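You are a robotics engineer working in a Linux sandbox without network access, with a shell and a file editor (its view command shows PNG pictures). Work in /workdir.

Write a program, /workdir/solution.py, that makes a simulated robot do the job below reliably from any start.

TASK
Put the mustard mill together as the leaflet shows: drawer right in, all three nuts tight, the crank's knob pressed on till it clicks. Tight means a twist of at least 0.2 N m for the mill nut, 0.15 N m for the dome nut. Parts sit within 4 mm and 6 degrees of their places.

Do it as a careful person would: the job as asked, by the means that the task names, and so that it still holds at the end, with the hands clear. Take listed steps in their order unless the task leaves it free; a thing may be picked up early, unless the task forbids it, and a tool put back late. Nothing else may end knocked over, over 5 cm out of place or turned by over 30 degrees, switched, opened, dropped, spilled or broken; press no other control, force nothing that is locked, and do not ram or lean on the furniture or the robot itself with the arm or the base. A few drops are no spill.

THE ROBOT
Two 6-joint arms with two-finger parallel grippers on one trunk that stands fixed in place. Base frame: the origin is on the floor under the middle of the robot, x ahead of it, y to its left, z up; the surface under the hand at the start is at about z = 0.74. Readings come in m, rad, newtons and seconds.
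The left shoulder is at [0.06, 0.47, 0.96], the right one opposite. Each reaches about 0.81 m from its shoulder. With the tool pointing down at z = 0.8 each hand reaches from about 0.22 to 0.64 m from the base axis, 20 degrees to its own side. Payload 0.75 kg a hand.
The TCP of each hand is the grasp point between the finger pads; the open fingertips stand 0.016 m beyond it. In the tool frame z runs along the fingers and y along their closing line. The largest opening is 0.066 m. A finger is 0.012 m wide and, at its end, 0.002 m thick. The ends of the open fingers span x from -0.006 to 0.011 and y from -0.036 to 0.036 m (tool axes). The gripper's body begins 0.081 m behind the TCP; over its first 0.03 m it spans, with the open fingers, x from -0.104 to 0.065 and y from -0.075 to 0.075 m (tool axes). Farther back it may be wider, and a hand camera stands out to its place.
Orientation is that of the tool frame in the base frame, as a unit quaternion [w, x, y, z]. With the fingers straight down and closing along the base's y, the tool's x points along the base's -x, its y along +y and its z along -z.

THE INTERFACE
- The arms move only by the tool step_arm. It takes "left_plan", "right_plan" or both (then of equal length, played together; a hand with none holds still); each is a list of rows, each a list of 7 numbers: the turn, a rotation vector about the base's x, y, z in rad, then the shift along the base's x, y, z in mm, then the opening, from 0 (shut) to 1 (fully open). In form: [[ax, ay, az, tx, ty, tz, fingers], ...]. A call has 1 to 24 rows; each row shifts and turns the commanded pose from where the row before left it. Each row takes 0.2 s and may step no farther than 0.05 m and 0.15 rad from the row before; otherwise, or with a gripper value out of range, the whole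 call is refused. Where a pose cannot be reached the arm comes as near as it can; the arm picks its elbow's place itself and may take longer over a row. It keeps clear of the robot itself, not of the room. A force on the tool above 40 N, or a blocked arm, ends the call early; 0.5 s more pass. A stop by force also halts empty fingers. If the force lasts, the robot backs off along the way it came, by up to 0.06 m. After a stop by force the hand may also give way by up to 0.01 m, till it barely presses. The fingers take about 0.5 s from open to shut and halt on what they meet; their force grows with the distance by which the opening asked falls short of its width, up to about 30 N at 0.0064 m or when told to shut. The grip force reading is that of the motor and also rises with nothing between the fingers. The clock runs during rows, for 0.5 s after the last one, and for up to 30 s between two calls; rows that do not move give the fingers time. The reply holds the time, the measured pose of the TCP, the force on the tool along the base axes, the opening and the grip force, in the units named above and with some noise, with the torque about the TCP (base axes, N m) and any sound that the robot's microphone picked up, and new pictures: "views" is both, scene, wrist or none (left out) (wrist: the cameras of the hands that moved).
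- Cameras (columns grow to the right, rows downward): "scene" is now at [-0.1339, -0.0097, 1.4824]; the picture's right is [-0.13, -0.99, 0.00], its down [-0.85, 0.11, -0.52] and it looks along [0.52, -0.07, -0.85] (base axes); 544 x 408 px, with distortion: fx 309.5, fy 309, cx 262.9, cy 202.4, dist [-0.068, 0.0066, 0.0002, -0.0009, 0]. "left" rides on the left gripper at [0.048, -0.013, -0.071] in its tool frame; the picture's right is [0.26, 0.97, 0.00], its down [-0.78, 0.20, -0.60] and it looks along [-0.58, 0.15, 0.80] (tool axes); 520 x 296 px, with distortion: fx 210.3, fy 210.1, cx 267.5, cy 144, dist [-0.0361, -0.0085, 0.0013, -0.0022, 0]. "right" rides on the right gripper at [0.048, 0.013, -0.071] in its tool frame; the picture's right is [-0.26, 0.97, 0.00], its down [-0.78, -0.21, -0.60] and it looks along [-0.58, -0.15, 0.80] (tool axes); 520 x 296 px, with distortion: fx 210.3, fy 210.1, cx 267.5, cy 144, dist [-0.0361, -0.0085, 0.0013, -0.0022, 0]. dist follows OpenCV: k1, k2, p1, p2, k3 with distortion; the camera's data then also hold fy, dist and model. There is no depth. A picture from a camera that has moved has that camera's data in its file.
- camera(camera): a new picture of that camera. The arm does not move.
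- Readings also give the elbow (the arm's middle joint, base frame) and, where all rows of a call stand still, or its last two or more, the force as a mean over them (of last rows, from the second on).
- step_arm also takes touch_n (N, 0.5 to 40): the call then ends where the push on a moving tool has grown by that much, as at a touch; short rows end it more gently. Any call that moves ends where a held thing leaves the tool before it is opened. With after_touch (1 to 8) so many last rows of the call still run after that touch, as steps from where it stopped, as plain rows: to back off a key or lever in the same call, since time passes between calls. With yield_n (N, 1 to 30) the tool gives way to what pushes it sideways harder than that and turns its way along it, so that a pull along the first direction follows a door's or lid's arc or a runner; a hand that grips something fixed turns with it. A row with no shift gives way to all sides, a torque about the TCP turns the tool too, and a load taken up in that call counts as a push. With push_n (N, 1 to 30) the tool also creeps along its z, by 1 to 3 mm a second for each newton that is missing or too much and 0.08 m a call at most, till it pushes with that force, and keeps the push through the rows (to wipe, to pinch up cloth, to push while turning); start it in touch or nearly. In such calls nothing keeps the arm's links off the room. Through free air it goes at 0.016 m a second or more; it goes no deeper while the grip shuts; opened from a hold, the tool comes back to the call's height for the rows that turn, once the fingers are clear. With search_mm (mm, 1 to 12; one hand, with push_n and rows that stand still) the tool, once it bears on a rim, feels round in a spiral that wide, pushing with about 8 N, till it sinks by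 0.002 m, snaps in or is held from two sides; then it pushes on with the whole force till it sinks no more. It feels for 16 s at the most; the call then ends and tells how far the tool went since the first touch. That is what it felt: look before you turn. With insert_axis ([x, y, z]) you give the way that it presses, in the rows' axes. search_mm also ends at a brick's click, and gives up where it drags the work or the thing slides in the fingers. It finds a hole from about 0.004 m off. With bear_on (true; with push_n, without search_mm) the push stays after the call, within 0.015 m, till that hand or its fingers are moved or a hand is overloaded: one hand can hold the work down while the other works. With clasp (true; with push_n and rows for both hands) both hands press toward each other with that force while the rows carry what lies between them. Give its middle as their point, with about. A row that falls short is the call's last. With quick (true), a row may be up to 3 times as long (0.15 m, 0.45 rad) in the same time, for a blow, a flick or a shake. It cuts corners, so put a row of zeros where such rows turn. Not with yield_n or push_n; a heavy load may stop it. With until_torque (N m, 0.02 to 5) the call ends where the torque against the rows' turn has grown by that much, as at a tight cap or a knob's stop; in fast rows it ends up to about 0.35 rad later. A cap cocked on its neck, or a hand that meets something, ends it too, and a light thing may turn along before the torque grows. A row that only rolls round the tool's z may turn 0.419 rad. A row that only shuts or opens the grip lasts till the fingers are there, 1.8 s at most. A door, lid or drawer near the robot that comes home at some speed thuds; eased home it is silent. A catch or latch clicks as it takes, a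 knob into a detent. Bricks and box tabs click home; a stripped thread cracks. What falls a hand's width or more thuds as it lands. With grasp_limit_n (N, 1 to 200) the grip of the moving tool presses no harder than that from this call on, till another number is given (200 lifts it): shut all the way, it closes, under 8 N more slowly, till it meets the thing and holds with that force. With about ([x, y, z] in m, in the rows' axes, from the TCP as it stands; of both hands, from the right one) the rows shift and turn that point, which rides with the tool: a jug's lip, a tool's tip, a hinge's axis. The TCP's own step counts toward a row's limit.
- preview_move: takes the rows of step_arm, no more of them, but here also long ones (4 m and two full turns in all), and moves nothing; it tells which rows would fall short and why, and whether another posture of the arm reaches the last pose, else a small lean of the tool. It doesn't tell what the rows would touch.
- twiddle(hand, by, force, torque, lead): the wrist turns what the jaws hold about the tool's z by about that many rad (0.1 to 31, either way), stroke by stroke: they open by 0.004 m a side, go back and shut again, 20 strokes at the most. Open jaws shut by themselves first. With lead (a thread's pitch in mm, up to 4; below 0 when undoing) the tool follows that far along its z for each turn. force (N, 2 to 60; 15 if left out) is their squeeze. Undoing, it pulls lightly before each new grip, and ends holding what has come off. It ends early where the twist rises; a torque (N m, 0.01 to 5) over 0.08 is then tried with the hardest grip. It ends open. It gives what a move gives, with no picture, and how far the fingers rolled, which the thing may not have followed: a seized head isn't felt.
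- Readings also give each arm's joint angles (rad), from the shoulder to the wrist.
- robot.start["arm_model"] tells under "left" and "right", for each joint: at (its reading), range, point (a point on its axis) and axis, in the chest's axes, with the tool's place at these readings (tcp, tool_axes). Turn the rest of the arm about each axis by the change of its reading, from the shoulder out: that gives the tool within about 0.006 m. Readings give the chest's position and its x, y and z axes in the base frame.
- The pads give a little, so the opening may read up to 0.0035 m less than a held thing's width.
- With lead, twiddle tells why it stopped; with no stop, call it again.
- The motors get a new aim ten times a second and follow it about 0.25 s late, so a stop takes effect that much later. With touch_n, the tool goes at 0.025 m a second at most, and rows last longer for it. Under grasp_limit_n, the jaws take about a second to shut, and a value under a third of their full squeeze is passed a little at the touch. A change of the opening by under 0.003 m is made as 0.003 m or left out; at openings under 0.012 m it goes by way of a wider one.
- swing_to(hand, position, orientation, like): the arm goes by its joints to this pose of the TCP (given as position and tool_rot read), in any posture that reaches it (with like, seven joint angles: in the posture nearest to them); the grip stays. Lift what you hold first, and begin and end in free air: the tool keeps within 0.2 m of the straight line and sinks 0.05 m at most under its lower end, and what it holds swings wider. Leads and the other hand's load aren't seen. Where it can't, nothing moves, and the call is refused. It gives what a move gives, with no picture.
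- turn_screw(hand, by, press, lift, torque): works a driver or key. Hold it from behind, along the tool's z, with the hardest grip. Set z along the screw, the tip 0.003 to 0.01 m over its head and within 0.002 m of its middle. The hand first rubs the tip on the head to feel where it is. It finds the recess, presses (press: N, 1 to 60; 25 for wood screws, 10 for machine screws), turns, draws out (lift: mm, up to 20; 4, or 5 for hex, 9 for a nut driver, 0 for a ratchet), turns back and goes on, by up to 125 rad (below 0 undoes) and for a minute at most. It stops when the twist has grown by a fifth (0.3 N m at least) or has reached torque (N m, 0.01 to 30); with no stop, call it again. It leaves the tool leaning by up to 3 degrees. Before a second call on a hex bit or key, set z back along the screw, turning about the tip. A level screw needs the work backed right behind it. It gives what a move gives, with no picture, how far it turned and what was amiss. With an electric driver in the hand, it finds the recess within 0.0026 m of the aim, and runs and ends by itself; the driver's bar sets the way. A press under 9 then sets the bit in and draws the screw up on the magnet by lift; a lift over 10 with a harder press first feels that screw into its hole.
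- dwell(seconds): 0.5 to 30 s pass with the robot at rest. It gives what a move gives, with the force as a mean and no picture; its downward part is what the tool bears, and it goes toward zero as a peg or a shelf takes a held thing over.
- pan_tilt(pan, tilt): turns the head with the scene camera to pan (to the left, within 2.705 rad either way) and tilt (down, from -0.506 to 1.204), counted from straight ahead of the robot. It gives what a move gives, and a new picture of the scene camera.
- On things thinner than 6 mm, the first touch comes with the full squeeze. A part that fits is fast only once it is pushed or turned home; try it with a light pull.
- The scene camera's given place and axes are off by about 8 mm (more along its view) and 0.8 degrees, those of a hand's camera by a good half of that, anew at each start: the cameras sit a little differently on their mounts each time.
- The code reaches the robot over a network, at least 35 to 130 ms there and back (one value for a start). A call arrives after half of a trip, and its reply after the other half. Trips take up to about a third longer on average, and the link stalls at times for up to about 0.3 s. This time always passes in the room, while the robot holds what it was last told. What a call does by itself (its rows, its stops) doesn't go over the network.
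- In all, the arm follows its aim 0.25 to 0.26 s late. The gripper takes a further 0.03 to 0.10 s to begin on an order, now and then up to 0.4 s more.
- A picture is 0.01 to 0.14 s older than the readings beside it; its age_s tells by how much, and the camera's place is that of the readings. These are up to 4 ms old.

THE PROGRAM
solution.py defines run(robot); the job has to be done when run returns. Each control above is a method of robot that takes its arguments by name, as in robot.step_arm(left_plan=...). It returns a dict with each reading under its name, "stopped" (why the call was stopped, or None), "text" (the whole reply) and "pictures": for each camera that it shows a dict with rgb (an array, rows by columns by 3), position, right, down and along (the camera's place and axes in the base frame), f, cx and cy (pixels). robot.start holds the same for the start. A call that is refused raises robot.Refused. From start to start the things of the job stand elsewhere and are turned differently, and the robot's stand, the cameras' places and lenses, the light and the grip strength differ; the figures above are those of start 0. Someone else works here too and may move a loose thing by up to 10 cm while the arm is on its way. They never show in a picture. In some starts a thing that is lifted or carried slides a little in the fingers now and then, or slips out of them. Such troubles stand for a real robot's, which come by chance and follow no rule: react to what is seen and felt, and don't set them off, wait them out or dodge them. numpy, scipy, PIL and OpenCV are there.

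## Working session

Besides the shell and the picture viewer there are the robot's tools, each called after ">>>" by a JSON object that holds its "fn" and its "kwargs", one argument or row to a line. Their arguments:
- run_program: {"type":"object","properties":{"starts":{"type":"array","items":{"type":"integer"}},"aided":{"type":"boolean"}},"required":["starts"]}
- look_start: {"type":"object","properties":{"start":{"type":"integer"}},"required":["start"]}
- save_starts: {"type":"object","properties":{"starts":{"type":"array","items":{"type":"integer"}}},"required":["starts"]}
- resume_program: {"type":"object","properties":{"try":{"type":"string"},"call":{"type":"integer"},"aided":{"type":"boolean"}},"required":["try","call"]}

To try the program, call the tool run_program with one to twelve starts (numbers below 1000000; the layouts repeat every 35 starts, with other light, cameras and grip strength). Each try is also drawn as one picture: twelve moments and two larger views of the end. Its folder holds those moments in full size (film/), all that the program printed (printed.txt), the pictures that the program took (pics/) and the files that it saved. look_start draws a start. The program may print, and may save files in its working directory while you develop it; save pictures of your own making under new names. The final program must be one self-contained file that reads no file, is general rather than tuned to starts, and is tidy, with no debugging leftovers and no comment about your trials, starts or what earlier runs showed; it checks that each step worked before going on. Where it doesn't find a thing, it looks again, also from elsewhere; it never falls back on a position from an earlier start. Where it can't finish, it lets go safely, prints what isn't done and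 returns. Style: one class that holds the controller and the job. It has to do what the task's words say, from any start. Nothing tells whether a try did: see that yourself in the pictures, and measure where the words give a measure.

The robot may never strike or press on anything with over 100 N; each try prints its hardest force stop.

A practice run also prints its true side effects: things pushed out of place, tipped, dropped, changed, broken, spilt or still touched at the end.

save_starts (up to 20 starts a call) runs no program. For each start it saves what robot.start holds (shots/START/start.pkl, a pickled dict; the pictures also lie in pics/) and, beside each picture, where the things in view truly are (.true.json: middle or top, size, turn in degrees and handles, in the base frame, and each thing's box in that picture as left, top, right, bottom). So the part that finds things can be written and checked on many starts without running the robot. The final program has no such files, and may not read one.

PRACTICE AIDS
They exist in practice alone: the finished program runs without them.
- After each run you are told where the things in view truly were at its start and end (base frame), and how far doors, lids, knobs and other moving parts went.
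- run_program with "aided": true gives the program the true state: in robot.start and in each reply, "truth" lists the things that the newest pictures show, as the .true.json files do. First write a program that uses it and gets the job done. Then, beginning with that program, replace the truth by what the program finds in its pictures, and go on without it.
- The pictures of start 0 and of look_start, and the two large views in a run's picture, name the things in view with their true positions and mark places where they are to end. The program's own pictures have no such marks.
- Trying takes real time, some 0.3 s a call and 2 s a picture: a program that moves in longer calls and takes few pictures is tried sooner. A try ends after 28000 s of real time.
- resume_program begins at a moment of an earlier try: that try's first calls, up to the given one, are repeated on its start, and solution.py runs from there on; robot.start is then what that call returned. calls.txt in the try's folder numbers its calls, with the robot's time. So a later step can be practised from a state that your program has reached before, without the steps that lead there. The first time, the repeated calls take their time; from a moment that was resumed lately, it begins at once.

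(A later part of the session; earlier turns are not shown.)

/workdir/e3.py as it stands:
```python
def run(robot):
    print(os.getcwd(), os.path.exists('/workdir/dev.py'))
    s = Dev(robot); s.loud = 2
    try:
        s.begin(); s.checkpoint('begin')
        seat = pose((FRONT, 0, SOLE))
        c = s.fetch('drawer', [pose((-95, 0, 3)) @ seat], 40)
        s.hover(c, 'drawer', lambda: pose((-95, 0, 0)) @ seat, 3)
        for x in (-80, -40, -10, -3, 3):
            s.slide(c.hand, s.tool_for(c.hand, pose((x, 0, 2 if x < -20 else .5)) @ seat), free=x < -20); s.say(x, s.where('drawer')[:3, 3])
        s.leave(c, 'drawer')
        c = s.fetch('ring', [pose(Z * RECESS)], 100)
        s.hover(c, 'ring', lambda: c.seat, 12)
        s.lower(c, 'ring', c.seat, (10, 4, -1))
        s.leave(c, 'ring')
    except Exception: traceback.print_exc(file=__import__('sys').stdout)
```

```bash
cd /workdir && ls && wc -l src/* e3.py && cat mk.sh && cat src/a_geom.py src/b_fit.py src/c0_hand.py
```

```text
body_items.pkl
body_items2.pkl
dev.py
e3.py
e4.py
fits.py
m_body.py
mk.sh
mont.py
old
part_items.pkl
pics
plot.py
runs
shots
solution.py
src
start0
t1.py
t_c2.py
t_k.py
t_m.py
t_o.py
t_p.py
tab.py
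x_dev.py
zoom.py
  338 src/a_geom.py
  129 src/b_fit.py
   44 src/c0_hand.py
   95 src/d_arm.py
  110 src/d_parts.py
  152 src/e_belief.py
  125 src/f_motion.py
   91 src/g_handle.py
   16 e3.py
 1100 total
cat src/[a-k]*_*.py x_dev.py $1 > solution.py
"""Puts the mustard mill together.

Lengths are in mm, angles in degrees unless a name says otherwise, poses are 4x4 matrices.
The hand cameras are located by fitting edge models of the mill and its parts to their pictures,
so that each part is steered onto its seat by what the camera sees, not by the joint readings.
"""
import functools
import itertools
from collections import namedtuple
from types import SimpleNamespace

import cv2
import numpy as np
from scipy import ndimage
from scipy.optimize import least_squares
from scipy.spatial import ConvexHull
from scipy.spatial.transform import Rotation

# ---------------------------------------------------------------- poses

X, Y, Z = np.eye(3)


def unit(v):
    v = np.asarray(v, float)
    return v / np.maximum(np.linalg.norm(v, axis=-1, keepdims=True), 1e-12)


def turn(axis, degrees):
    return cv2.Rodrigues(unit(axis) * np.radians(degrees))[0]


def turn_of(vector):
    return cv2.Rodrigues(np.array(vector, float))[0]


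def vector_of(rotation):
    """Rotation vector in rad."""
    return Rotation.from_matrix(rotation).as_rotvec()


def turn_between(a, b):
    """The shortest rotation that takes direction a to direction b."""
    a, b = unit(a), unit(b)
    cross = np.cross(a, b)
    if np.linalg.norm(cross) < 1e-9:
        return np.eye(3) if a @ b > 0 else turn(np.cross(a, X if abs(a[0]) < 0.9 else Y), 180)
    return turn_of(unit(cross) * np.arctan2(np.linalg.norm(cross), a @ b))


def angle_between(a, b):
    return np.degrees(np.arccos(np.clip(unit(a) @ unit(b), -1, 1)))


def pose(place=(0, 0, 0), rotation=None):
    m = np.eye(4)
    m[:3, 3] = place
    if rotation is not None:
        m[:3, :3] = rotation
    return m


def inverse(m):
    return pose(-m[:3, :3].T @ m[:3, 3], m[:3, :3].T)


def apply(m, points):
    return np.asarray(points, float) @ m[:3, :3].T + m[:3, 3]


def turned_about(point, rotation):
    return pose(np.asarray(point) - rotation @ point, rotation)


def screw(vector):
    k = np.cross(np.eye(3), vector)
    return np.eye(3) + k / 2 + k @ k / 6 + k @ k @ k / 24


def pose_of(motion):
    """The pose that a small motion (three turns in rad, three shifts) leads to."""
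    return pose(screw(motion[:3]) @ motion[3:], turn_of(motion[:3]))


def motion_of(m):
    vector = vector_of(m[:3, :3])
    return np.concatenate([vector, np.linalg.solve(screw(vector), m[:3, 3])])


def adjoint(frame):
    """Carries small motions out of a frame."""
    carry = np.zeros((6, 6))
    carry[:3, :3] = carry[3:, 3:] = frame[:3, :3]
    carry[3:, :3] = np.cross(frame[:3, 3], frame[:3, :3].T).T
    return carry


def doubt_of(frame, turns, shifts):
    """Covariance of a small motion, from spreads about and along the axes of a frame."""
    root = adjoint(frame) * np.concatenate([np.radians(turns) * np.ones(3), shifts * np.ones(3)])
    return root @ root.T


def apart(a, b):
    """The distance and the angle between two poses."""
    return np.linalg.norm(a[:3, 3] - b[:3, 3]), np.degrees(np.linalg.norm(vector_of(a[:3, :3] @ b[:3, :3].T)))


def between(a, b, share):
    rotation = turn_of(share * vector_of(b[:3, :3] @ a[:3, :3].T)) @ a[:3, :3]
    return pose(a[:3, 3] + share * (b[:3, 3] - a[:3, 3]), rotation)


def heading(v):
    return np.degrees(np.arctan2(v[1], v[0]))


def level(degrees):
    return np.array([np.cos(np.radians(degrees)), np.sin(np.radians(degrees)), 0.0])


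def wrap(degrees, period=360.0):
    return (degrees + period / 2) % period - period / 2


# ---------------------------------------------------------------- shapes

# points and tangents sample the edges. An edge with the normals of its two faces shows only as an outline.
# flanks are turned surfaces, whose outline depends on the view; blocks (convex) and lathes are the solids.
Shape = namedtuple('Shape', 'points tangents faces weights flanks blocks lathes')
NOTHING = Shape(np.zeros((0, 3)), np.zeros((0, 3)), np.zeros((0, 2, 3)), np.zeros(0), [], [], [])
SPACING = 2.0


def edges(points, tangents, weight):
    return Shape(points, tangents, np.zeros((len(points), 2, 3)), np.full(len(points), float(weight)), [], [], [])


def join(*shapes):
    shapes = (NOTHING, *shapes)
    return Shape(*(np.concatenate([s[i] for s in shapes]) for i in range(4)),
                 *(sum((s[i] for s in shapes), []) for i in range(4, 7)))


def bare(shape):
    """The solids of a shape without its edges."""
    return NOTHING._replace(blocks=shape.blocks, lathes=shape.lathes)


def moved(shape, m):
    back, rotation = inverse(m), m[:3, :3].T
    blocks = [(planes @ back, colour, [(apply(m, c), a @ rotation, r) for c, a, r in bores])
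              for planes, colour, bores in shape.blocks]
    flanks, lathes = ([(m @ frame, *rest) for frame, *rest in items] for items in (shape.flanks, shape.lathes))
    return Shape(apply(m, shape.points), shape.tangents @ rotation, shape.faces @ rotation, shape.weights,
                 flanks, blocks, lathes)


def line(a, b, weight=1.0, spacing=SPACING):
    a, b = np.array(a, float), np.array(b, float)
    n = max(1, int(np.linalg.norm(b - a) / spacing + 0.013))
    share = (np.arange(n)[:, None] + 1.0) / (n + 1)
    return edges(a + share * (b - a), np.tile(unit(b - a), (n, 1)), weight)


def outline(corners, z, weight=1.0, spacing=SPACING):
    return join(*(line((*a, z), (*b, z), weight, spacing) for a, b in zip(corners, np.roll(corners, -1, 0))))


def circle(radius, z, at=(0, 0), weight=1.0):
    n = max(14, int(2 * np.pi * radius / SPACING + 0.013))
    a = (np.arange(n) + 0.5) * 2 * np.pi / n
    ring = np.stack([np.cos(a), np.sin(a), 0 * a], 1)
    return edges(ring * radius + (*at, z), np.cross(Z, ring), weight)


def block(corners, colour, bores=()):
    """The convex solid around the corners, less the bores (x, y, radius) along z; it has no edges."""
    planes = np.unique(np.round(ConvexHull(corners).equations, 6), axis=0)
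    holes = [(np.array([x, y, 0.0]), Z, r) for x, y, r in bores]
    return NOTHING._replace(blocks=[(planes, colour, holes)])


def prism(corners, z0, z1, colour, weight=1.0, spacing=SPACING, bores=()):
    solid = block([(*c, z) for c in corners for z in (z0, z1)], colour, bores)
    if not weight:
        return solid
    uprights = [line((*c, z0), (*c, z1), weight, spacing) for c in corners]
    return join(solid, outline(corners, z0, weight, spacing), outline(corners, z1, weight, spacing), *uprights)


def rectangle(x0, x1, y0, y1):
    return [(x0, y0), (x1, y0), (x1, y1), (x0, y1)]


def box(x0, x1, y0, y1, z0, z1, colour, weight=1.0, spacing=SPACING, bores=()):
    return prism(rectangle(x0, x1, y0, y1), z0, z1, colour, weight, spacing, bores)


def lathe(profile, colour, at=(0, 0), weight=1.0):
    """A turned solid about z. The profile's points are (radius, z, weight of the edge there; 0 for a smooth bend)."""
    frame = pose((*at, 0))
    cuts = np.array([(*a[:2], *b[:2]) for a, b in zip(profile, profile[1:])], float)
    flanks = [(frame, *cut, weight) for cut in cuts if cut[3] - cut[1] > 1.2 and min(cut[0], cut[2]) > 0]
    circles = []
    for i, (r, z, sharp) in enumerate(profile):
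        if r > 0 and sharp:
            circles.append(circle(r, z, at, sharp))
        elif r > 0 and 0 < i < len(cuts):
            rim = circle(r, z, at, weight)
            out = np.cross(rim.tangents, Z)
            faces = [(z1 - z0) * out + (r0 - r1) * Z for r0, z0, r1, z1 in cuts[i - 1:i + 1]]
            circles.append(rim._replace(faces=np.stack(faces, 1)))
    return join(NOTHING._replace(flanks=flanks, lathes=[(frame, cuts, colour)]), *circles)


def edges_seen_from(shape, eye):
    """The edge samples of a shape, with the outlines that its turned surfaces have for this eye."""
    shown = (shape.faces * (shape.points - eye)[:, None]).sum(2).prod(1) <= 0
    points, tangents, weights = [shape.points[shown]], [shape.tangents[shown]], [shape.weights[shown]]
    for frame, r0, z0, r1, z1, weight in shape.flanks:
        ex, ey, ez = (eye - frame[:3, 3]) @ frame[:3, :3]
        cosine = (r0 + (r1 - r0) * (ez - z0) / (z1 - z0)) / max(np.hypot(ex, ey), 1e-6)
        if abs(cosine) > 0.97:
            continue
        n = max(1, int(np.hypot(r1 - r0, z1 - z0) / SPACING + 0.013))
        share = (np.arange(n)[:, None] + 0.5) / n
        for side in (-1, 1):
            a = np.arctan2(ey, ex) + side * np.arccos(cosine)
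            low, high = apply(frame, [(r * np.cos(a), r * np.sin(a), z) for r, z in ((r0, z0), (r1, z1))])
            points.append(low + share * (high - low))
            tangents.append(np.tile(unit(high - low), (n, 1)))
            weights.append(np.full(n, weight))
    return np.concatenate(points), np.concatenate(tangents), np.concatenate(weights)


def skin(shape):
    """Points on a shape's edges and all over its turned surfaces."""
    points = [shape.points]
    for frame, cuts, _ in shape.lathes:
        for r0, z0, r1, z1 in cuts:
            n = int(np.hypot(r1 - r0, z1 - z0) / 4) + 1
            points += [apply(frame, circle(r0 + (r1 - r0) * i / n, z0 + (z1 - z0) * i / n).points[::2]) for i in range(n)]
    return np.concatenate(points)


def gap(shape, points):
    """How far the points at least stay from a shape's blocks; negative inside."""
    return min((planes[:, :3] @ points.T + planes[:, 3:]).max(0).min(initial=999.0) for planes, _, _ in shape.blocks)


def cast(shape, eye, rays):
    """Depth, in ray lengths, and colour of what each ray from the eye meets first."""
    depth, colours = np.full(len(rays), np.inf), np.full(len(rays), -1)
    with np.errstate(divide='ignore', invalid='ignore'):
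        for planes, colour, bores in shape.blocks:
            slope = rays @ planes[:, :3].T
            t = -(planes[:, :3] @ eye + planes[:, 3]) / slope
            near = np.where(slope < 0, t, -np.inf).max(1)
            far = np.where(slope >= 0, t, np.inf).min(1)
            for centre, axis, radius in bores:
                e, d = np.cross(eye - centre, axis), np.cross(rays, axis)
                a, b, c = (d * d).sum(1), d @ e, e @ e - radius ** 2
                inside = a * near ** 2 + 2 * b * near + c < 0
                near = np.where(inside, (np.sqrt(b * b - a * c) - b) / a, near)
            hit = (near < far) & (near > 0) & (near < depth)
            depth[hit], colours[hit] = near[hit], colour
        for frame, cuts, colour in shape.lathes:
            e, d = (eye - frame[:3, 3]) @ frame[:3, :3], rays @ frame[:3, :3]
            middle = Z * (cuts[:, 1].min() + cuts[:, 3].max()) / 2
            size = np.hypot(cuts[:, [0, 2]], cuts[:, [1, 3]] - middle[2]).max() + 0.1
            close = np.flatnonzero((e - middle) @ (e - middle) - (d @ (e - middle)) ** 2 / (d * d).sum(1) < size ** 2)
            if not len(close):
                continue
            dx, dy, dz = d[close].T[:, :, None]
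            r0, z0, r1, z1 = cuts.T
            flat = np.abs(z1 - z0) < 1e-6
            k = (r1 - r0) / np.where(flat, 1, z1 - z0)
            r = r0 + k * (e[2] - z0)
            a = dx * dx + dy * dy - (k * dz) ** 2
            b = e[0] * dx + e[1] * dy - r * k * dz
            root = np.sqrt(b * b - a * (e[0] ** 2 + e[1] ** 2 - r * r))
            t = (z0 - e[2]) / dz
            out = np.hypot(e[0] + t * dx, e[1] + t * dy)
            best = np.where(flat & ((out - r0) * (out - r1) <= 0) & (t > 0), t, np.inf)
            for t in ((-b - root) / a, (-b + root) / a):
                z = e[2] + t * dz
                best = np.minimum(best, np.where(~flat & ((z - z0) * (z - z1) <= 0) & (t > 0), t, np.inf))
            best = best.min(1)
            hit = best < depth[close]
            depth[close[hit]], colours[close[hit]] = best[hit], colour
    return depth, colours


# ---------------------------------------------------------------- pictures

# lens is (fx, fy, cx, cy, k1, k2, p1, p2); given is the camera's pose as the robot reckons it
Picture = namedtuple('Picture', 'rgb tone lens given')


def picture_of(data):
    rgb = np.asarray(data['rgb'], np.float32)
    lens = (data['f'], data.get('fy', data['f']), data['cx'], data['cy'], *np.asarray(data.get('dist', np.zeros(4)))[:4])
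    axes = Rotation.from_matrix(np.array([data['right'], data['down'], data['along']]).T).as_matrix()
    tone = cv2.GaussianBlur(np.log(rgb + 40.0), (0, 0), 0.6)
    return Picture(rgb, tone, lens, pose(np.asarray(data['position']) * 1000, axes))


def project(lens, points):
    """Pixels of points given in the camera's frame; far outside the picture for those out of view."""
    fx, fy, cx, cy, k1, k2, p1, p2 = lens
    z = np.maximum(points[..., 2], 1e-3)
    x, y = points[..., 0] / z, points[..., 1] / z
    rr = np.minimum(x * x + y * y, 2.9)
    bend = 1 + k1 * rr + k2 * rr * rr
    return np.stack([cx + fx * (x * bend + 2 * p1 * x * y + p2 * (rr + 2 * x * x)),
                     cy + fy * (y * bend + 2 * p2 * x * y + p1 * (rr + 2 * y * y))], -1)


def rays_of(lens, pixels):
    """Rays of unit depth, in the camera's frame."""
    pixels = np.asarray(pixels, float)
    rays = np.concatenate([(pixels - lens[2:4]) / lens[:2], np.ones(pixels.shape[:-1] + (1,))], -1)
    for _ in range(12):
        rays[..., :2] += (pixels - project(lens, rays)) / lens[:2]
    return rays


def sample(image, pixels):
    flat = pixels.reshape(-1, 2).astype(np.float32)
    grid = np.resize(flat, (-(-len(flat) // 512), 512, 2))
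    values = cv2.remap(image, grid, None, cv2.INTER_LINEAR, borderMode=cv2.BORDER_REPLICATE)
    return values.reshape((-1,) + image.shape[2:])[:len(flat)].reshape(pixels.shape[:-1] + image.shape[2:])


def in_frame(picture, pixels, margin=2):
    rows, columns = picture.rgb.shape[:2]
    return ((pixels >= margin) & (pixels <= (columns - 1 - margin, rows - 1 - margin))).all(-1)


# ---------------------------------------------------------------- fitting shapes to pictures

WHITE, TABLE, WALNUT, BEECH, IRON, BLACK, GREY, BRASS, RED, STEEL, FINGER = range(11)
COLOURS = np.array([(195, 193, 186), (112, 68, 46), (135, 84, 48), (160, 122, 75), (50, 50, 51), (36, 36, 38),
                    (68, 68, 68), (148, 108, 22), (135, 38, 34), (130, 130, 130), (26, 25, 23)], float)
TONES = np.log(COLOURS + 40)

# view: the shape's pose in the camera's frame; doubt: its covariance; match: the share of edges that were found
Fit = namedtuple('Fit', 'view doubt match count')
Samples = namedtuple('Samples', 'points pixels normals weights contrast')


def visible_edges(picture, shape, around):
    """The edges of a shape that nothing hides, with the change of colour to expect across each."""
    points, tangents, weights = edges_seen_from(shape, np.zeros(3))
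    pixels = project(picture.lens, points)
    keep = in_frame(picture, pixels, 4) & (points[:, 2] > 15)
    points, tangents, weights, pixels = points[keep], tangents[keep], weights[keep], pixels[keep]
    step = project(picture.lens, points + 0.05 * tangents) - pixels
    length = np.linalg.norm(step, axis=1) * SPACING / 0.05
    normals = unit(step[:, ::-1] * (1, -1))
    world = join(shape, *around)
    rays = rays_of(picture.lens, np.concatenate([pixels - 0.7 * normals, pixels + 0.7 * normals]))
    depth, colour = (a.reshape(2, -1) for a in cast(world, np.zeros(3), rays))
    keep = (depth.max(0) > points[:, 2] * 0.988 - 0.5) & (colour != FINGER).all(0)
    keep &= (depth.min(0) < points[:, 2] * 1.04 + 4)
    plain = (colour[0] == colour[1]) | (colour < 0).any(0) | (colour == STEEL).any(0)
    contrast = np.where(plain[:, None], 0.0, TONES[colour[1]] - TONES[colour[0]])
    weights = weights * np.clip(length / 3, 0.05, 1.3)
    return Samples(points[keep], pixels[keep], normals[keep], weights[keep], contrast[keep])


def edge_strength(change, contrast):
    """How well changes of tone per pixel (samples x ... x 3) answer the contrast expected, from 0 to 1."""
    shape = (len(contrast),) + (1,) * (change.ndim - 2)
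    size = np.linalg.norm(contrast, axis=1).reshape(shape)
    along = (change * unit(contrast).reshape(shape + (3,))).sum(-1)
    full = np.sqrt((change * change).sum(-1))
    strength = np.where(size > 0.45, np.maximum(along, 0.2 * full), full)
    return strength, strength / (strength + 0.05 + 0.05 * size)


def edge_candidates(picture, samples, reach):
    """For each sample the offsets along its normal of the four strongest edges, and their worth."""
    offsets = np.arange(-reach - 1, reach + 1.01, 0.5)
    tangents = samples.normals[:, ::-1] * (1, -1)
    grid = samples.pixels[:, None] + offsets[:, None] * samples.normals[:, None]
    tones = sum(sample(picture.tone, grid + k * tangents[:, None]) for k in (-1.2, 0, 1.2)) / 3
    strength, worth = edge_strength(tones[:, 2:] - tones[:, :-2], samples.contrast)
    before, middle, after = strength[:, :-2], strength[:, 1:-1], strength[:, 2:]
    worth = np.where((middle > before) & (middle >= after) & (middle > 0.02), worth[:, 1:-1], 0)
    places = offsets[2:-2] + 0.25 * (before - after) / np.minimum(before - 2 * middle + after, -1e-6)
    best = np.argsort(-worth, 1)[:, :4]
    return np.take_along_axis(places, best, 1), np.take_along_axis(worth, best, 1)


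def pixel_motion(lens, points):
    """How the points' pixels move with a small motion of the shape: points x 2 x 6."""
    moves = [np.cross(axis, points) for axis in np.eye(3)] + [np.tile(axis, (len(points), 1)) for axis in np.eye(3)]
    pixels = project(lens, points)
    return np.stack([(project(lens, points + 1e-4 * m) - pixels) / 1e-4 for m in moves], -1)


def likely_motions(picture, samples, doubt, count):
    """Tries a lattice of motions within the doubt, and gives those that put most edges on edges."""
    pick = np.searchsorted(np.cumsum(samples.weights), np.linspace(0, samples.weights.sum(), 92)[1:-1])
    points, normals = samples.points[pick], samples.normals[pick]
    variances, axes = np.linalg.eigh(doubt)
    root = axes * np.sqrt(np.maximum(variances, 0))
    slopes = (pixel_motion(picture.lens, points) * normals[:, :, None]).sum(1) @ root
    variances, axes = np.linalg.eigh(slopes.T @ slopes / len(pick))
    spreads, step = np.sqrt(np.maximum(variances, 1e-9)), 1.2
    while np.prod(2 * (3 * spreads // step) + 1) > 7000:
        step *= 1.1
    lattice = np.stack(np.meshgrid(*[np.arange(-n, n + 1) for n in 3 * spreads // step]), -1).reshape(-1, 6) * step
    lattice = lattice[((lattice / spreads) ** 2).sum(1) < 11]
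    motions = lattice / spreads @ (root @ axes).T
    pixels = project(picture.lens, points + np.cross(motions[:, None, :3], points) + motions[:, None, 3:])
    tone, gap = cv2.GaussianBlur(picture.tone, (0, 0), 0.35 * step), 0.3 + 0.6 * step
    change = 0.4 * (sample(tone, pixels + gap * normals) - sample(tone, pixels - gap * normals))
    score = edge_strength(change.transpose(1, 0, 2), samples.contrast[pick])[1].mean(0)
    score -= 0.006 * ((lattice / spreads) ** 2).sum(1)
    chosen, least = [], score.max() - 0.1
    while len(chosen) < count and score.max() > least:
        chosen.append(score.argmax())
        score[np.linalg.norm(lattice - lattice[chosen[-1]], axis=1) < 1.5 + step] = -1
    return motions[chosen]


def settle(picture, shape, expected, doubt, view, around, rounds=((6, 2.4), (4, 1.4), (3, 0.8), (2, 0.6))):
    """Draws the shape's edges onto those in the picture, weighing that against where it was expected."""
    prior = np.linalg.inv(doubt)
    for reach, scatter in rounds:
        samples = visible_edges(picture, moved(shape, view), around)
        if len(samples.points) < 8:
            return Fit(expected, doubt, 0.0, 0)
        places, worth = edge_candidates(picture, samples, reach)
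        slopes = (pixel_motion(picture.lens, samples.points) * samples.normals[:, :, None]).sum(1)
        so_far, motion = motion_of(view @ inverse(expected)), np.zeros(6)
        for _ in range(4):
            misses = places - (slopes @ motion)[:, None]
            belief = worth ** 2 * np.exp(-0.5 * (misses / scatter) ** 2)
            belief /= belief.sum(1, keepdims=True) + 0.04
            trust = samples.weights * belief.sum(1) / (1.5 * scatter) ** 2
            wanted = (belief * places).sum(1) / np.maximum(belief.sum(1), 1e-9)
            knowledge = slopes.T @ (slopes * trust[:, None]) + prior
            motion = np.linalg.solve(knowledge, slopes.T @ (trust * wanted) - prior @ so_far)
        view = pose_of(motion) @ view
    found = (np.minimum(2 * worth, 1) * np.exp(-0.5 * (misses / 0.8) ** 2)).max(1)
    return Fit(view, np.linalg.inv(knowledge), np.average(found, weights=samples.weights), samples.weights.sum())


def surprise(view, expected, doubt):
    """The squared distance of a view from the one expected, in standard deviations."""
    motion = motion_of(view @ inverse(expected))
    return motion @ np.linalg.solve(doubt, motion)


def fit(picture, shape, expected, doubt, around=(), tries=3):
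    """Finds a shape near the view expected; around are shapes, in the camera's frame, that hide or back it."""
    samples = visible_edges(picture, moved(shape, expected), around)
    if len(samples.points) < 8:
        return Fit(expected, doubt, 0.0, 0)
    fits = [settle(picture, shape, expected, doubt, pose_of(motion) @ expected, around)
            for motion in likely_motions(picture, samples, doubt, tries)]
    return max(fits, key=lambda f: f.match * min(1, 1.5 * f.count / samples.weights.sum()) ** 0.5
               - 0.003 * surprise(f.view, expected, doubt))


# ---------------------------------------------------------------- the gripper, in the tool's frame

PAD, WIDEST = np.array([4.5, 0.0, 8.0]), 66.0
FINGER_BEND = ((9.5, 14.2, 0.1, 1.5), (-0.3, 14.2, 0.1, 1.5), (20.1, -38.7, 5.3, 24.9), (-30.4, -68.7, 8.5, 24.9),
               (20.0, -80.0, 9.5, 24.9))
KNUCKLE = ((19, -39, 5.3, 25.5), (27.2, -46, 5.3, 25.5), (29.5, -52, 5.3, 25.5), (28, -57, 5.3, 25.5), (20, -64, 5.3, 25.5))


def finger_corners(outline_, width, side, grow=0.0):
    """The outline's points are (x, z, inner y, outer y), with y counted from the pad."""
    return np.array([(x + grow * np.sign(x - PAD[0]), side * (width / 2 + y), z + grow * (z > 0))
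                     for x, z, inner, outer in outline_ for y in (inner - grow, outer + grow)])


def fingers(width, colour=FINGER, grow=0.0):
    """Both fingers at this opening, with the edges that the hand's camera sees."""
    parts = []
    for side in (1, -1):
        wedge = finger_corners(FINGER_BEND, width, side, grow)
        parts += [block(wedge, colour), block(finger_corners(KNUCKLE, width, side), FINGER),
                  line(wedge[0], wedge[2], spacing=1.1), line(wedge[1], wedge[5]), line(wedge[2], wedge[6], spacing=3)]
    return join(*parts)


def solid(corners):
    """A convex obstacle, with its corners as points."""
    corners = np.asarray(corners, float)
    return join(block(corners, FINGER), edges(corners, 0 * corners, 0))


def cuboid(*spans):
    return solid(list(itertools.product(*spans)))


@functools.cache
def gripper(width):
    """All of the hand that could touch something, with a margin round its body."""
    tips = [finger_corners(FINGER_BEND, width, side) for side in (1, -1)]
    return join(*(solid(tip + np.outer(tip[:, 2] > 0, 1.5 * Z)) for tip in tips),
                *(solid(finger_corners(KNUCKLE, width, side)) for side in (1, -1)),
                cuboid((-30, 30), (-80, 80), (-115, -77)), cuboid((25, 68), (-38, 38), (-110, -58)),
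                cuboid((-109, -25), (-32, 32), (-125, -77)), cuboid((-42, 42), (-42, 42), (-235, -110)))
```

```bash
cd /workdir && cat src/d_arm.py src/d_parts.py
```

```text
# ---------------------------------------------------------------- the arms, each in the frame of its shoulder

HANDS = ('left', 'right')
SHOULDERS = {'left': np.array([60.0, 470.0, 960.0]), 'right': np.array([60.0, -470.0, 960.0])}
SENSE = {'left': np.array([-1.0, 1, 1, -1, 1, -1]), 'right': np.ones(6)}
UPPER_ARM, FOREARM, HAND = np.array([59.6, 0.0, 300.0]), 300.0, 199.7
LINKS = (np.zeros(3), np.zeros(3), UPPER_ARM, Z * FOREARM, np.zeros(3), np.zeros(3))
JOINT_AXES = np.array([Z, Y, Y, Z, Y, Z])
LIMITS = np.array([(-3.054, 3.054), (-1.815, 1.221), (0.035, 3.106), (-3.054, 3.054), (-1.832, 2.199), (-3.054, 3.054)])
DOWN = np.diag([-1.0, 1.0, -1.0])
PARKED = np.array([0.0, -0.55, 1.95, 0.0, 1.5, 0.0])
FOREARM_SOLID = cuboid((-38, 38), (-38, 38), (-300, 25))
MASSES = ((1, (42, 0, 210), 0.8), (2, (0, 0, 150), 0.8), (4, (0, 0, 100), 0.3), (5, (-15, 0, 100), 0.6))  # joint, place, kg
LEAST_TURN = np.array([0.6, 0.8, 1.2, 2.5, 2.0, 4.0]) / 1000  # rad; a joint is not turned back for less
STIFFNESS = np.array([350.0, 400.0, 300.0, 125.0, 150.0, 11.0])  # N m per rad


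def joint_frames(joints):
    """The frames of the six joints and of the tool. Joint angles are in rad, in the right arm's sense."""
    frames = [np.eye(4)]
    for link, axis, angle in zip(LINKS, JOINT_AXES, joints):
        frames.append(frames[-1] @ pose(link, turn_of(axis * angle)))
    return frames[1:] + [frames[-1] @ pose(Z * HAND)]


def tool_at(joints):
    return joint_frames(joints)[-1]


def joint_motions(frames):
    """The motion that each joint gives per rad, as columns."""
    frames = np.array(frames[:6])
    axes = (frames[:, :3, :3] @ JOINT_AXES[:, :, None])[:, :, 0]
    return np.hstack([axes, np.cross(frames[:, :3, 3], axes)]).T


def joint_torques(frames, point, force):
    """What a force in N at a point asks of each joint, in N m."""
    return np.concatenate([np.cross(point, force), force]) @ joint_motions(frames) / 1000


def joint_play(frames):
    """How far each joint sags from its aim under the arm's weight, and how far friction holds it back, in rad."""
    weight = sum(joint_torques(frames, apply(frames[j], place), -9.81 * kg * Z) * (np.arange(6) <= j) for j, place, kg in MASSES)
    sag = np.array([0, 2, -2, 0, -1, 0]) + weight * (0, 2.3, 3.3, 7, 5, 0)
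    return sag / 1000, (np.array([4.2, 2.5, 2.5, 2.4, 2.6, 5.0]) + np.abs(weight) * (0, 1.25, 1.5, 3, 3, 0)) / 1000


def joints_for(tool, near=PARKED):
    """Joint angles for a tool pose, or None beyond reach; of the wrist's two ways the nearer one."""
    wrist = tool[:3, 3] - HAND * tool[:3, 2]
    upper, crook = np.linalg.norm(UPPER_ARM), np.arctan2(UPPER_ARM[0], UPPER_ARM[2])
    cosine = (wrist @ wrist - upper ** 2 - FOREARM ** 2) / (2 * upper * FOREARM)
    if abs(cosine) > 0.9995:
        return None
    bend, waist = np.arccos(cosine), np.arctan2(wrist[1], wrist[0])
    lift = (np.arctan2(np.hypot(wrist[0], wrist[1]), wrist[2]) - crook
            - np.arctan2(FOREARM * np.sin(bend), upper + FOREARM * np.cos(bend)))
    w = (turn_of(Z * waist) @ turn_of(Y * (lift + bend + crook))).T @ tool[:3, :3]
    options = [np.array([waist, lift, bend + crook, np.arctan2(s * w[1, 2], s * w[0, 2]),
                         s * np.arccos(np.clip(w[2, 2], -1, 1)), np.arctan2(s * w[2, 1], -s * w[2, 0])]) for s in (1, -1)]
    return min(options, key=lambda q: np.abs(q - near)[3:5].sum())


def strain(joints):
    """How awkward a posture is: infinite too near a limit, the straight elbow or the straight wrist."""
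    if joints is None:
        return np.inf
    room = min((joints - LIMITS[:, 0]).min(), (LIMITS[:, 1] - joints).min())
    margins = np.array([room - 0.1, joints[2] - 0.42, abs(joints[4]) - 0.2, 1.7 - abs(joints[3]), 1.75 - abs(joints[0])])
    if margins.min() < 0:
        return np.inf
    return np.exp(-margins / 0.2).sum() + 0.1 * joints[3] ** 2 + 0.03 * joints[5] ** 2


def aimed(azimuth, lean, roll=0.0):
    """Tool axes with the fingers leaning from straight down toward the azimuth; unrolled, the camera trails."""
    return turn(Z, azimuth) @ turn(Y, -lean) @ DOWN @ turn(Z, roll)


def joint_path(stops, pace, eased=False):
    """Postures along the straight ways between the stops, so that the tool goes about pace from one to the next."""
    stops = np.array(stops)
    lengths = []
    for a, b in zip(stops, stops[1:]):
        tools = [tool_at(q) for q in np.linspace(a, b, 6)]
        lengths.append(1e-6 + 5 * max(max(np.multiply(apart(s, t), (1, 5))) for s, t in zip(tools, tools[1:])))
    marks = np.concatenate([[0], np.cumsum(lengths)])
    steps = np.ones(int(marks[-1] / pace) + 1 + 3 * eased)
    if eased:
        steps[[0, -2, -1]] = 0.5, 0.5, 0.15
    along = np.concatenate([[0], np.cumsum(steps)]) * marks[-1] / steps.sum()
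    return np.array([np.interp(along, marks, column) for column in stops.T]).T


# ---------------------------------------------------------------- the mill and its parts

# The mill's frame lies on the board under the mill's axis, with x away from the drawer's side and z up.
# A part's frame lies in the middle of its foot; the drawer's on its panel's back, with x into the mill.
BOARD, TABLE_TOP = (-225, 85, -380, 380), -8.0
SOLE, FRONT, RECESS, TOP, STUD_Y, STUD_TOP = 8.0, -50.4, 56.3, 64.2, 55.0, 145.3
SHOULDER, HEX_TOP, SHAFT_TOP, CRANK_ARM, PIN_TOP = 100.3, 111.0, 122.5, 78.5, 26.3


def mill_body():
    parts = [box(-118.3, 62, -78, 78, 0, SOLE, IRON, spacing=4),
             box(FRONT, 53, -70.3, 70.3, 48, TOP, WALNUT, spacing=3, bores=[(0, 0, 28.1)]),
             box(-35, 35, -35, 35, 48, RECESS, WALNUT, 0), circle(28.1, TOP), circle(28.5, RECESS, weight=0.5),
             circle(4, RECESS), moved(outline(rectangle(48.4, 62.4, -36, 36), 0), pose((FRONT - 0.3, 0, 0), turn(Y, -90)))]
    for side in (1, -1):
        wall = np.array([(-50, 68), (-50, 32), (-45, 29.3), (50.6, 29.3), (50.6, 68)]) * (1, side)
        stud = [(4, TOP, 0.5), (4, STUD_TOP - 1, 0), (3, STUD_TOP, 0.7), (0, STUD_TOP, 0)]
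        parts += [prism(wall, SOLE, 48, WALNUT, 0.5, spacing=3), lathe(stud, STEEL, at=(0, side * STUD_Y))]
    return join(*parts)


def board():
    """The work board on the table, with the rests and pegs that the parts come on."""
    rests = [box(x0, x1, y - 4, y + 4, 0, 7, WHITE, 0.01, spacing=4)
             for x0, x1, y in ((-70, -30, 260), (-70, -30, 320), (-160, -122, 262), (-160, -122, 311))]
    pegs = [lathe([(r, 0, 0), (r, h, 0), (0, h, 0)], WHITE, at, 0.01)
            for r, h, at in ((21, 10, (-60, -150)), (4, 16, (30, -235)), (4, 16, (30, -295)))]
    return join(*rests, *pegs)


def drawer():
    w, length, h = 27.5, 85, 32
    walls = [box(*span, BEECH, 0) for span in ((0, length, -w, 3.5 - w, 0, h), (0, length, w - 3.5, w, 0, h), (0, 4.4, -w, w, 0, h),
                                               (length - 3.5, length, -w, w, 0, h), (0, length, -w, w, 0, 4))]
    rims = [outline(rectangle(0, length, -w, w), z) for z in (0, h)] + [outline(rectangle(4.4, length - 3.5, 3.5 - w, w - 3.5), h)]
    knob = lathe([(4.5, 0, 0.5), (4.5, 9, 0), (8.1, 10, 1), (8.1, 20.5, 0), (6.1, 22.5, 1), (0, 22.5, 0)], BRASS)
    return join(*walls, *rims, *(line((length, y, 0), (length, y, h)) for y in (-w, w)),
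                box(-8.3, 0, -35, 35, 0, 35.6, BEECH), moved(knob, pose((-8.3, 0, 19), turn(Y, -90))))


def cone():
    burr = [(0, 0, 0), (3, 0, 0), (3, 6, 0), (17.5, 6, 1), (18, 6.7, 0), (9.7, 31, 1), (0, 31, 0)]
    shaft = [(7, 31, 1), (7, SHOULDER, 1), (5.5, SHOULDER, 0), (5.5, HEX_TOP, 0.5), (3, HEX_TOP, 0), (3, SHAFT_TOP - 0.7, 0),
             (2.4, SHAFT_TOP, 1), (0, SHAFT_TOP, 0)]
    return join(lathe(burr, GREY), lathe(shaft, STEEL))


def bridge():
    holes = [(0, 0, 7.8), (0, STUD_Y, 4.5), (0, -STUD_Y, 4.5)]
    return join(box(-13, 13, -68.5, 68.5, 0, 9.6, IRON, bores=holes), *(circle(r, z, (x, y)) for x, y, r in holes for z in (0, 9.6)))


def crank():
    end = (CRANK_ARM, 0)
    return join(lathe([(5.6, 0, 0), (13.1, 0, 1), (13.1, 10, 1), (5.6, 10, 0.5), (5.6, 0, 0)], RED),
                lathe([(0, 0, 0), (10.8, 0, 1), (10.8, 10, 1), (0, 10, 0)], RED, end),
                lathe([(3.9, 10, 0.5), (3.9, PIN_TOP - 1, 0), (2.9, PIN_TOP, 1), (0, PIN_TOP, 0)], STEEL, end),
                box(11, CRANK_ARM - 7, -6.7, 6.7, 0, 10, RED, 0),
                *(line((13, y, z), (CRANK_ARM - 9, y, z)) for y in (-6.7, 6.7) for z in (0, 10)))


# tool: the tool's pose in the part's frame; width: the part's between the pads; cost: how poor a hold it is
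Hold = namedtuple('Hold', 'tool width cost')
# twins: the motions that take the part into itself; rests: how it may lie on a flat top, turned any way
Kind = namedtuple('Kind', 'shape skin middle holds twins rests')
SPINS = [pose(rotation=turn(Z, a)) for a in range(0, 360, 15)]
SAME = [np.eye(4)]


def holds(point, width, leans, azimuths=(0,), rolls=(0,), tilt=np.eye(3), cost=0.0):
    return [Hold(pose(point, tilt @ aimed(azimuth, lean, roll)) @ pose(-PAD), width, cost + roll / 600 + abs(lean - 25) / 200)
            for lean in leans for azimuth in azimuths for roll in rolls]


def kind(shape, part_holds, twins, lying=False):
    points = skin(shape)
    middle = (points.min(0) + points.max(0)) / 2
    rests = [pose(-middle * (1, 1, 0))]
    if lying:
        rests.append(pose(Z * points[:, 0].max(), turn(Y, 90)) @ pose(-middle))
    return Kind(shape, points, middle, part_holds, twins, rests)


UPRIGHT_LEANS, LYING_LEANS = (0, 15, 25, 35, 45), (50, 60, 70, 80, 90)
KINDS = {
    'drawer': kind(drawer(), holds((-24.5, 0, 19), 16.2, (0, 20, 30, 40)) + holds((25, 0, 24), 55, (0,), (0, 180), cost=3), SAME),
    'ring': kind(lathe([(19.5, 0, 1), (26.4, 0, 1), (27.2, 1, 0), (27.2, 23.2, 1), (25.8, 25.5, 0.5), (23, 25.5, 1), (19.5, 4, 1),
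                        (19.5, 0, 0)], GREY), holds((0, 0, 20), 54.4, (0, 25, 35, 40, 45, 50)), SPINS),
    'cone': kind(cone(), holds((0, 0, 70), 14, UPRIGHT_LEANS) + holds((0, 0, 88), 14, UPRIGHT_LEANS, cost=0.5), SPINS),
    'hopper': kind(lathe([(27.8, 0, 0), (30.5, 0, 1), (30.5, 23.5, 0), (41.5, 49, 0), (40.9, 50.3, 0), (39.3, 50.3, 0.5),
                          (23, 19, 0.3), (23, 18, 0), (27.8, 18, 0), (27.8, 0, 0)], BRASS),
                   holds((-36.4, 0, 41), 3, (0, 15, 30), (90, -90), tilt=turn(Y, -25.5)), SPINS),
    'pillar': kind(lathe([(4.4, 0, 1), (8.8, 0, 1), (8.8, 57.6, 1), (4.4, 57.6, 1), (4.4, 0, 0)], BLACK),
                   holds((0, 0, 50), 18, UPRIGHT_LEANS) + holds((-3.5, 0, 48), 18, LYING_LEANS, rolls=(0, 180), cost=1),
                   SPINS + [s @ pose(Z * 57.6, turn(X, 180)) for s in SPINS], lying=True),
    'bridge': kind(bridge(), holds((0, -27, 10), 26, (0, 20, 30, 40, 45, 50), (90,)), [np.eye(4), pose(rotation=turn(Z, 180))]),
    'mill nut': kind(lathe([(4.3, 0, 0.5), (10, 0, 1), (10, 3.2, 0), (12.5, 3.2, 0), (13.1, 3.9, 0), (13.1, 13, 0), (12.5, 13.7, 1),
                            (4.3, 13.7, 1), (4.3, 0, 0)], BRASS), holds((0, 0, 12.5), 26, UPRIGHT_LEANS), SPINS),
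    'crank': kind(crank(), holds((30, 0, 10), 13.4, UPRIGHT_LEANS, (180,)), SAME),
    'dome nut': kind(lathe([(4, 0, 0), (13, 0, 1), (13, 12.8, 0), (11.6, 16, 0), (9.1, 17.9, 0), (0, 19, 0)], STEEL),
                     holds((0, 0, 12.5), 26, UPRIGHT_LEANS), SPINS),
    'knob': kind(lathe([(0, 16, 0), (4, 16, 0), (5, 0, 1), (11.4, 0, 1), (12.6, 1.9, 0), (12.6, 29.3, 0), (11.4, 31.8, 0),
                        (8.5, 33.7, 0), (0, 34, 0)], WALNUT),
                 holds((0, 0, 21), 25.4, UPRIGHT_LEANS) + holds((0, 0, 19), 25.4, LYING_LEANS, rolls=(0, 180)), SPINS, lying=True),
}
MILL, FIXTURES = mill_body(), board()
GROUND = join(box(*BOARD, -20, 0, WHITE, 0), box(-280, 400, -700, 700, -40, TABLE_TOP, TABLE, 0))
MILL_SKIN = np.concatenate([skin(MILL), skin(FIXTURES)])
```

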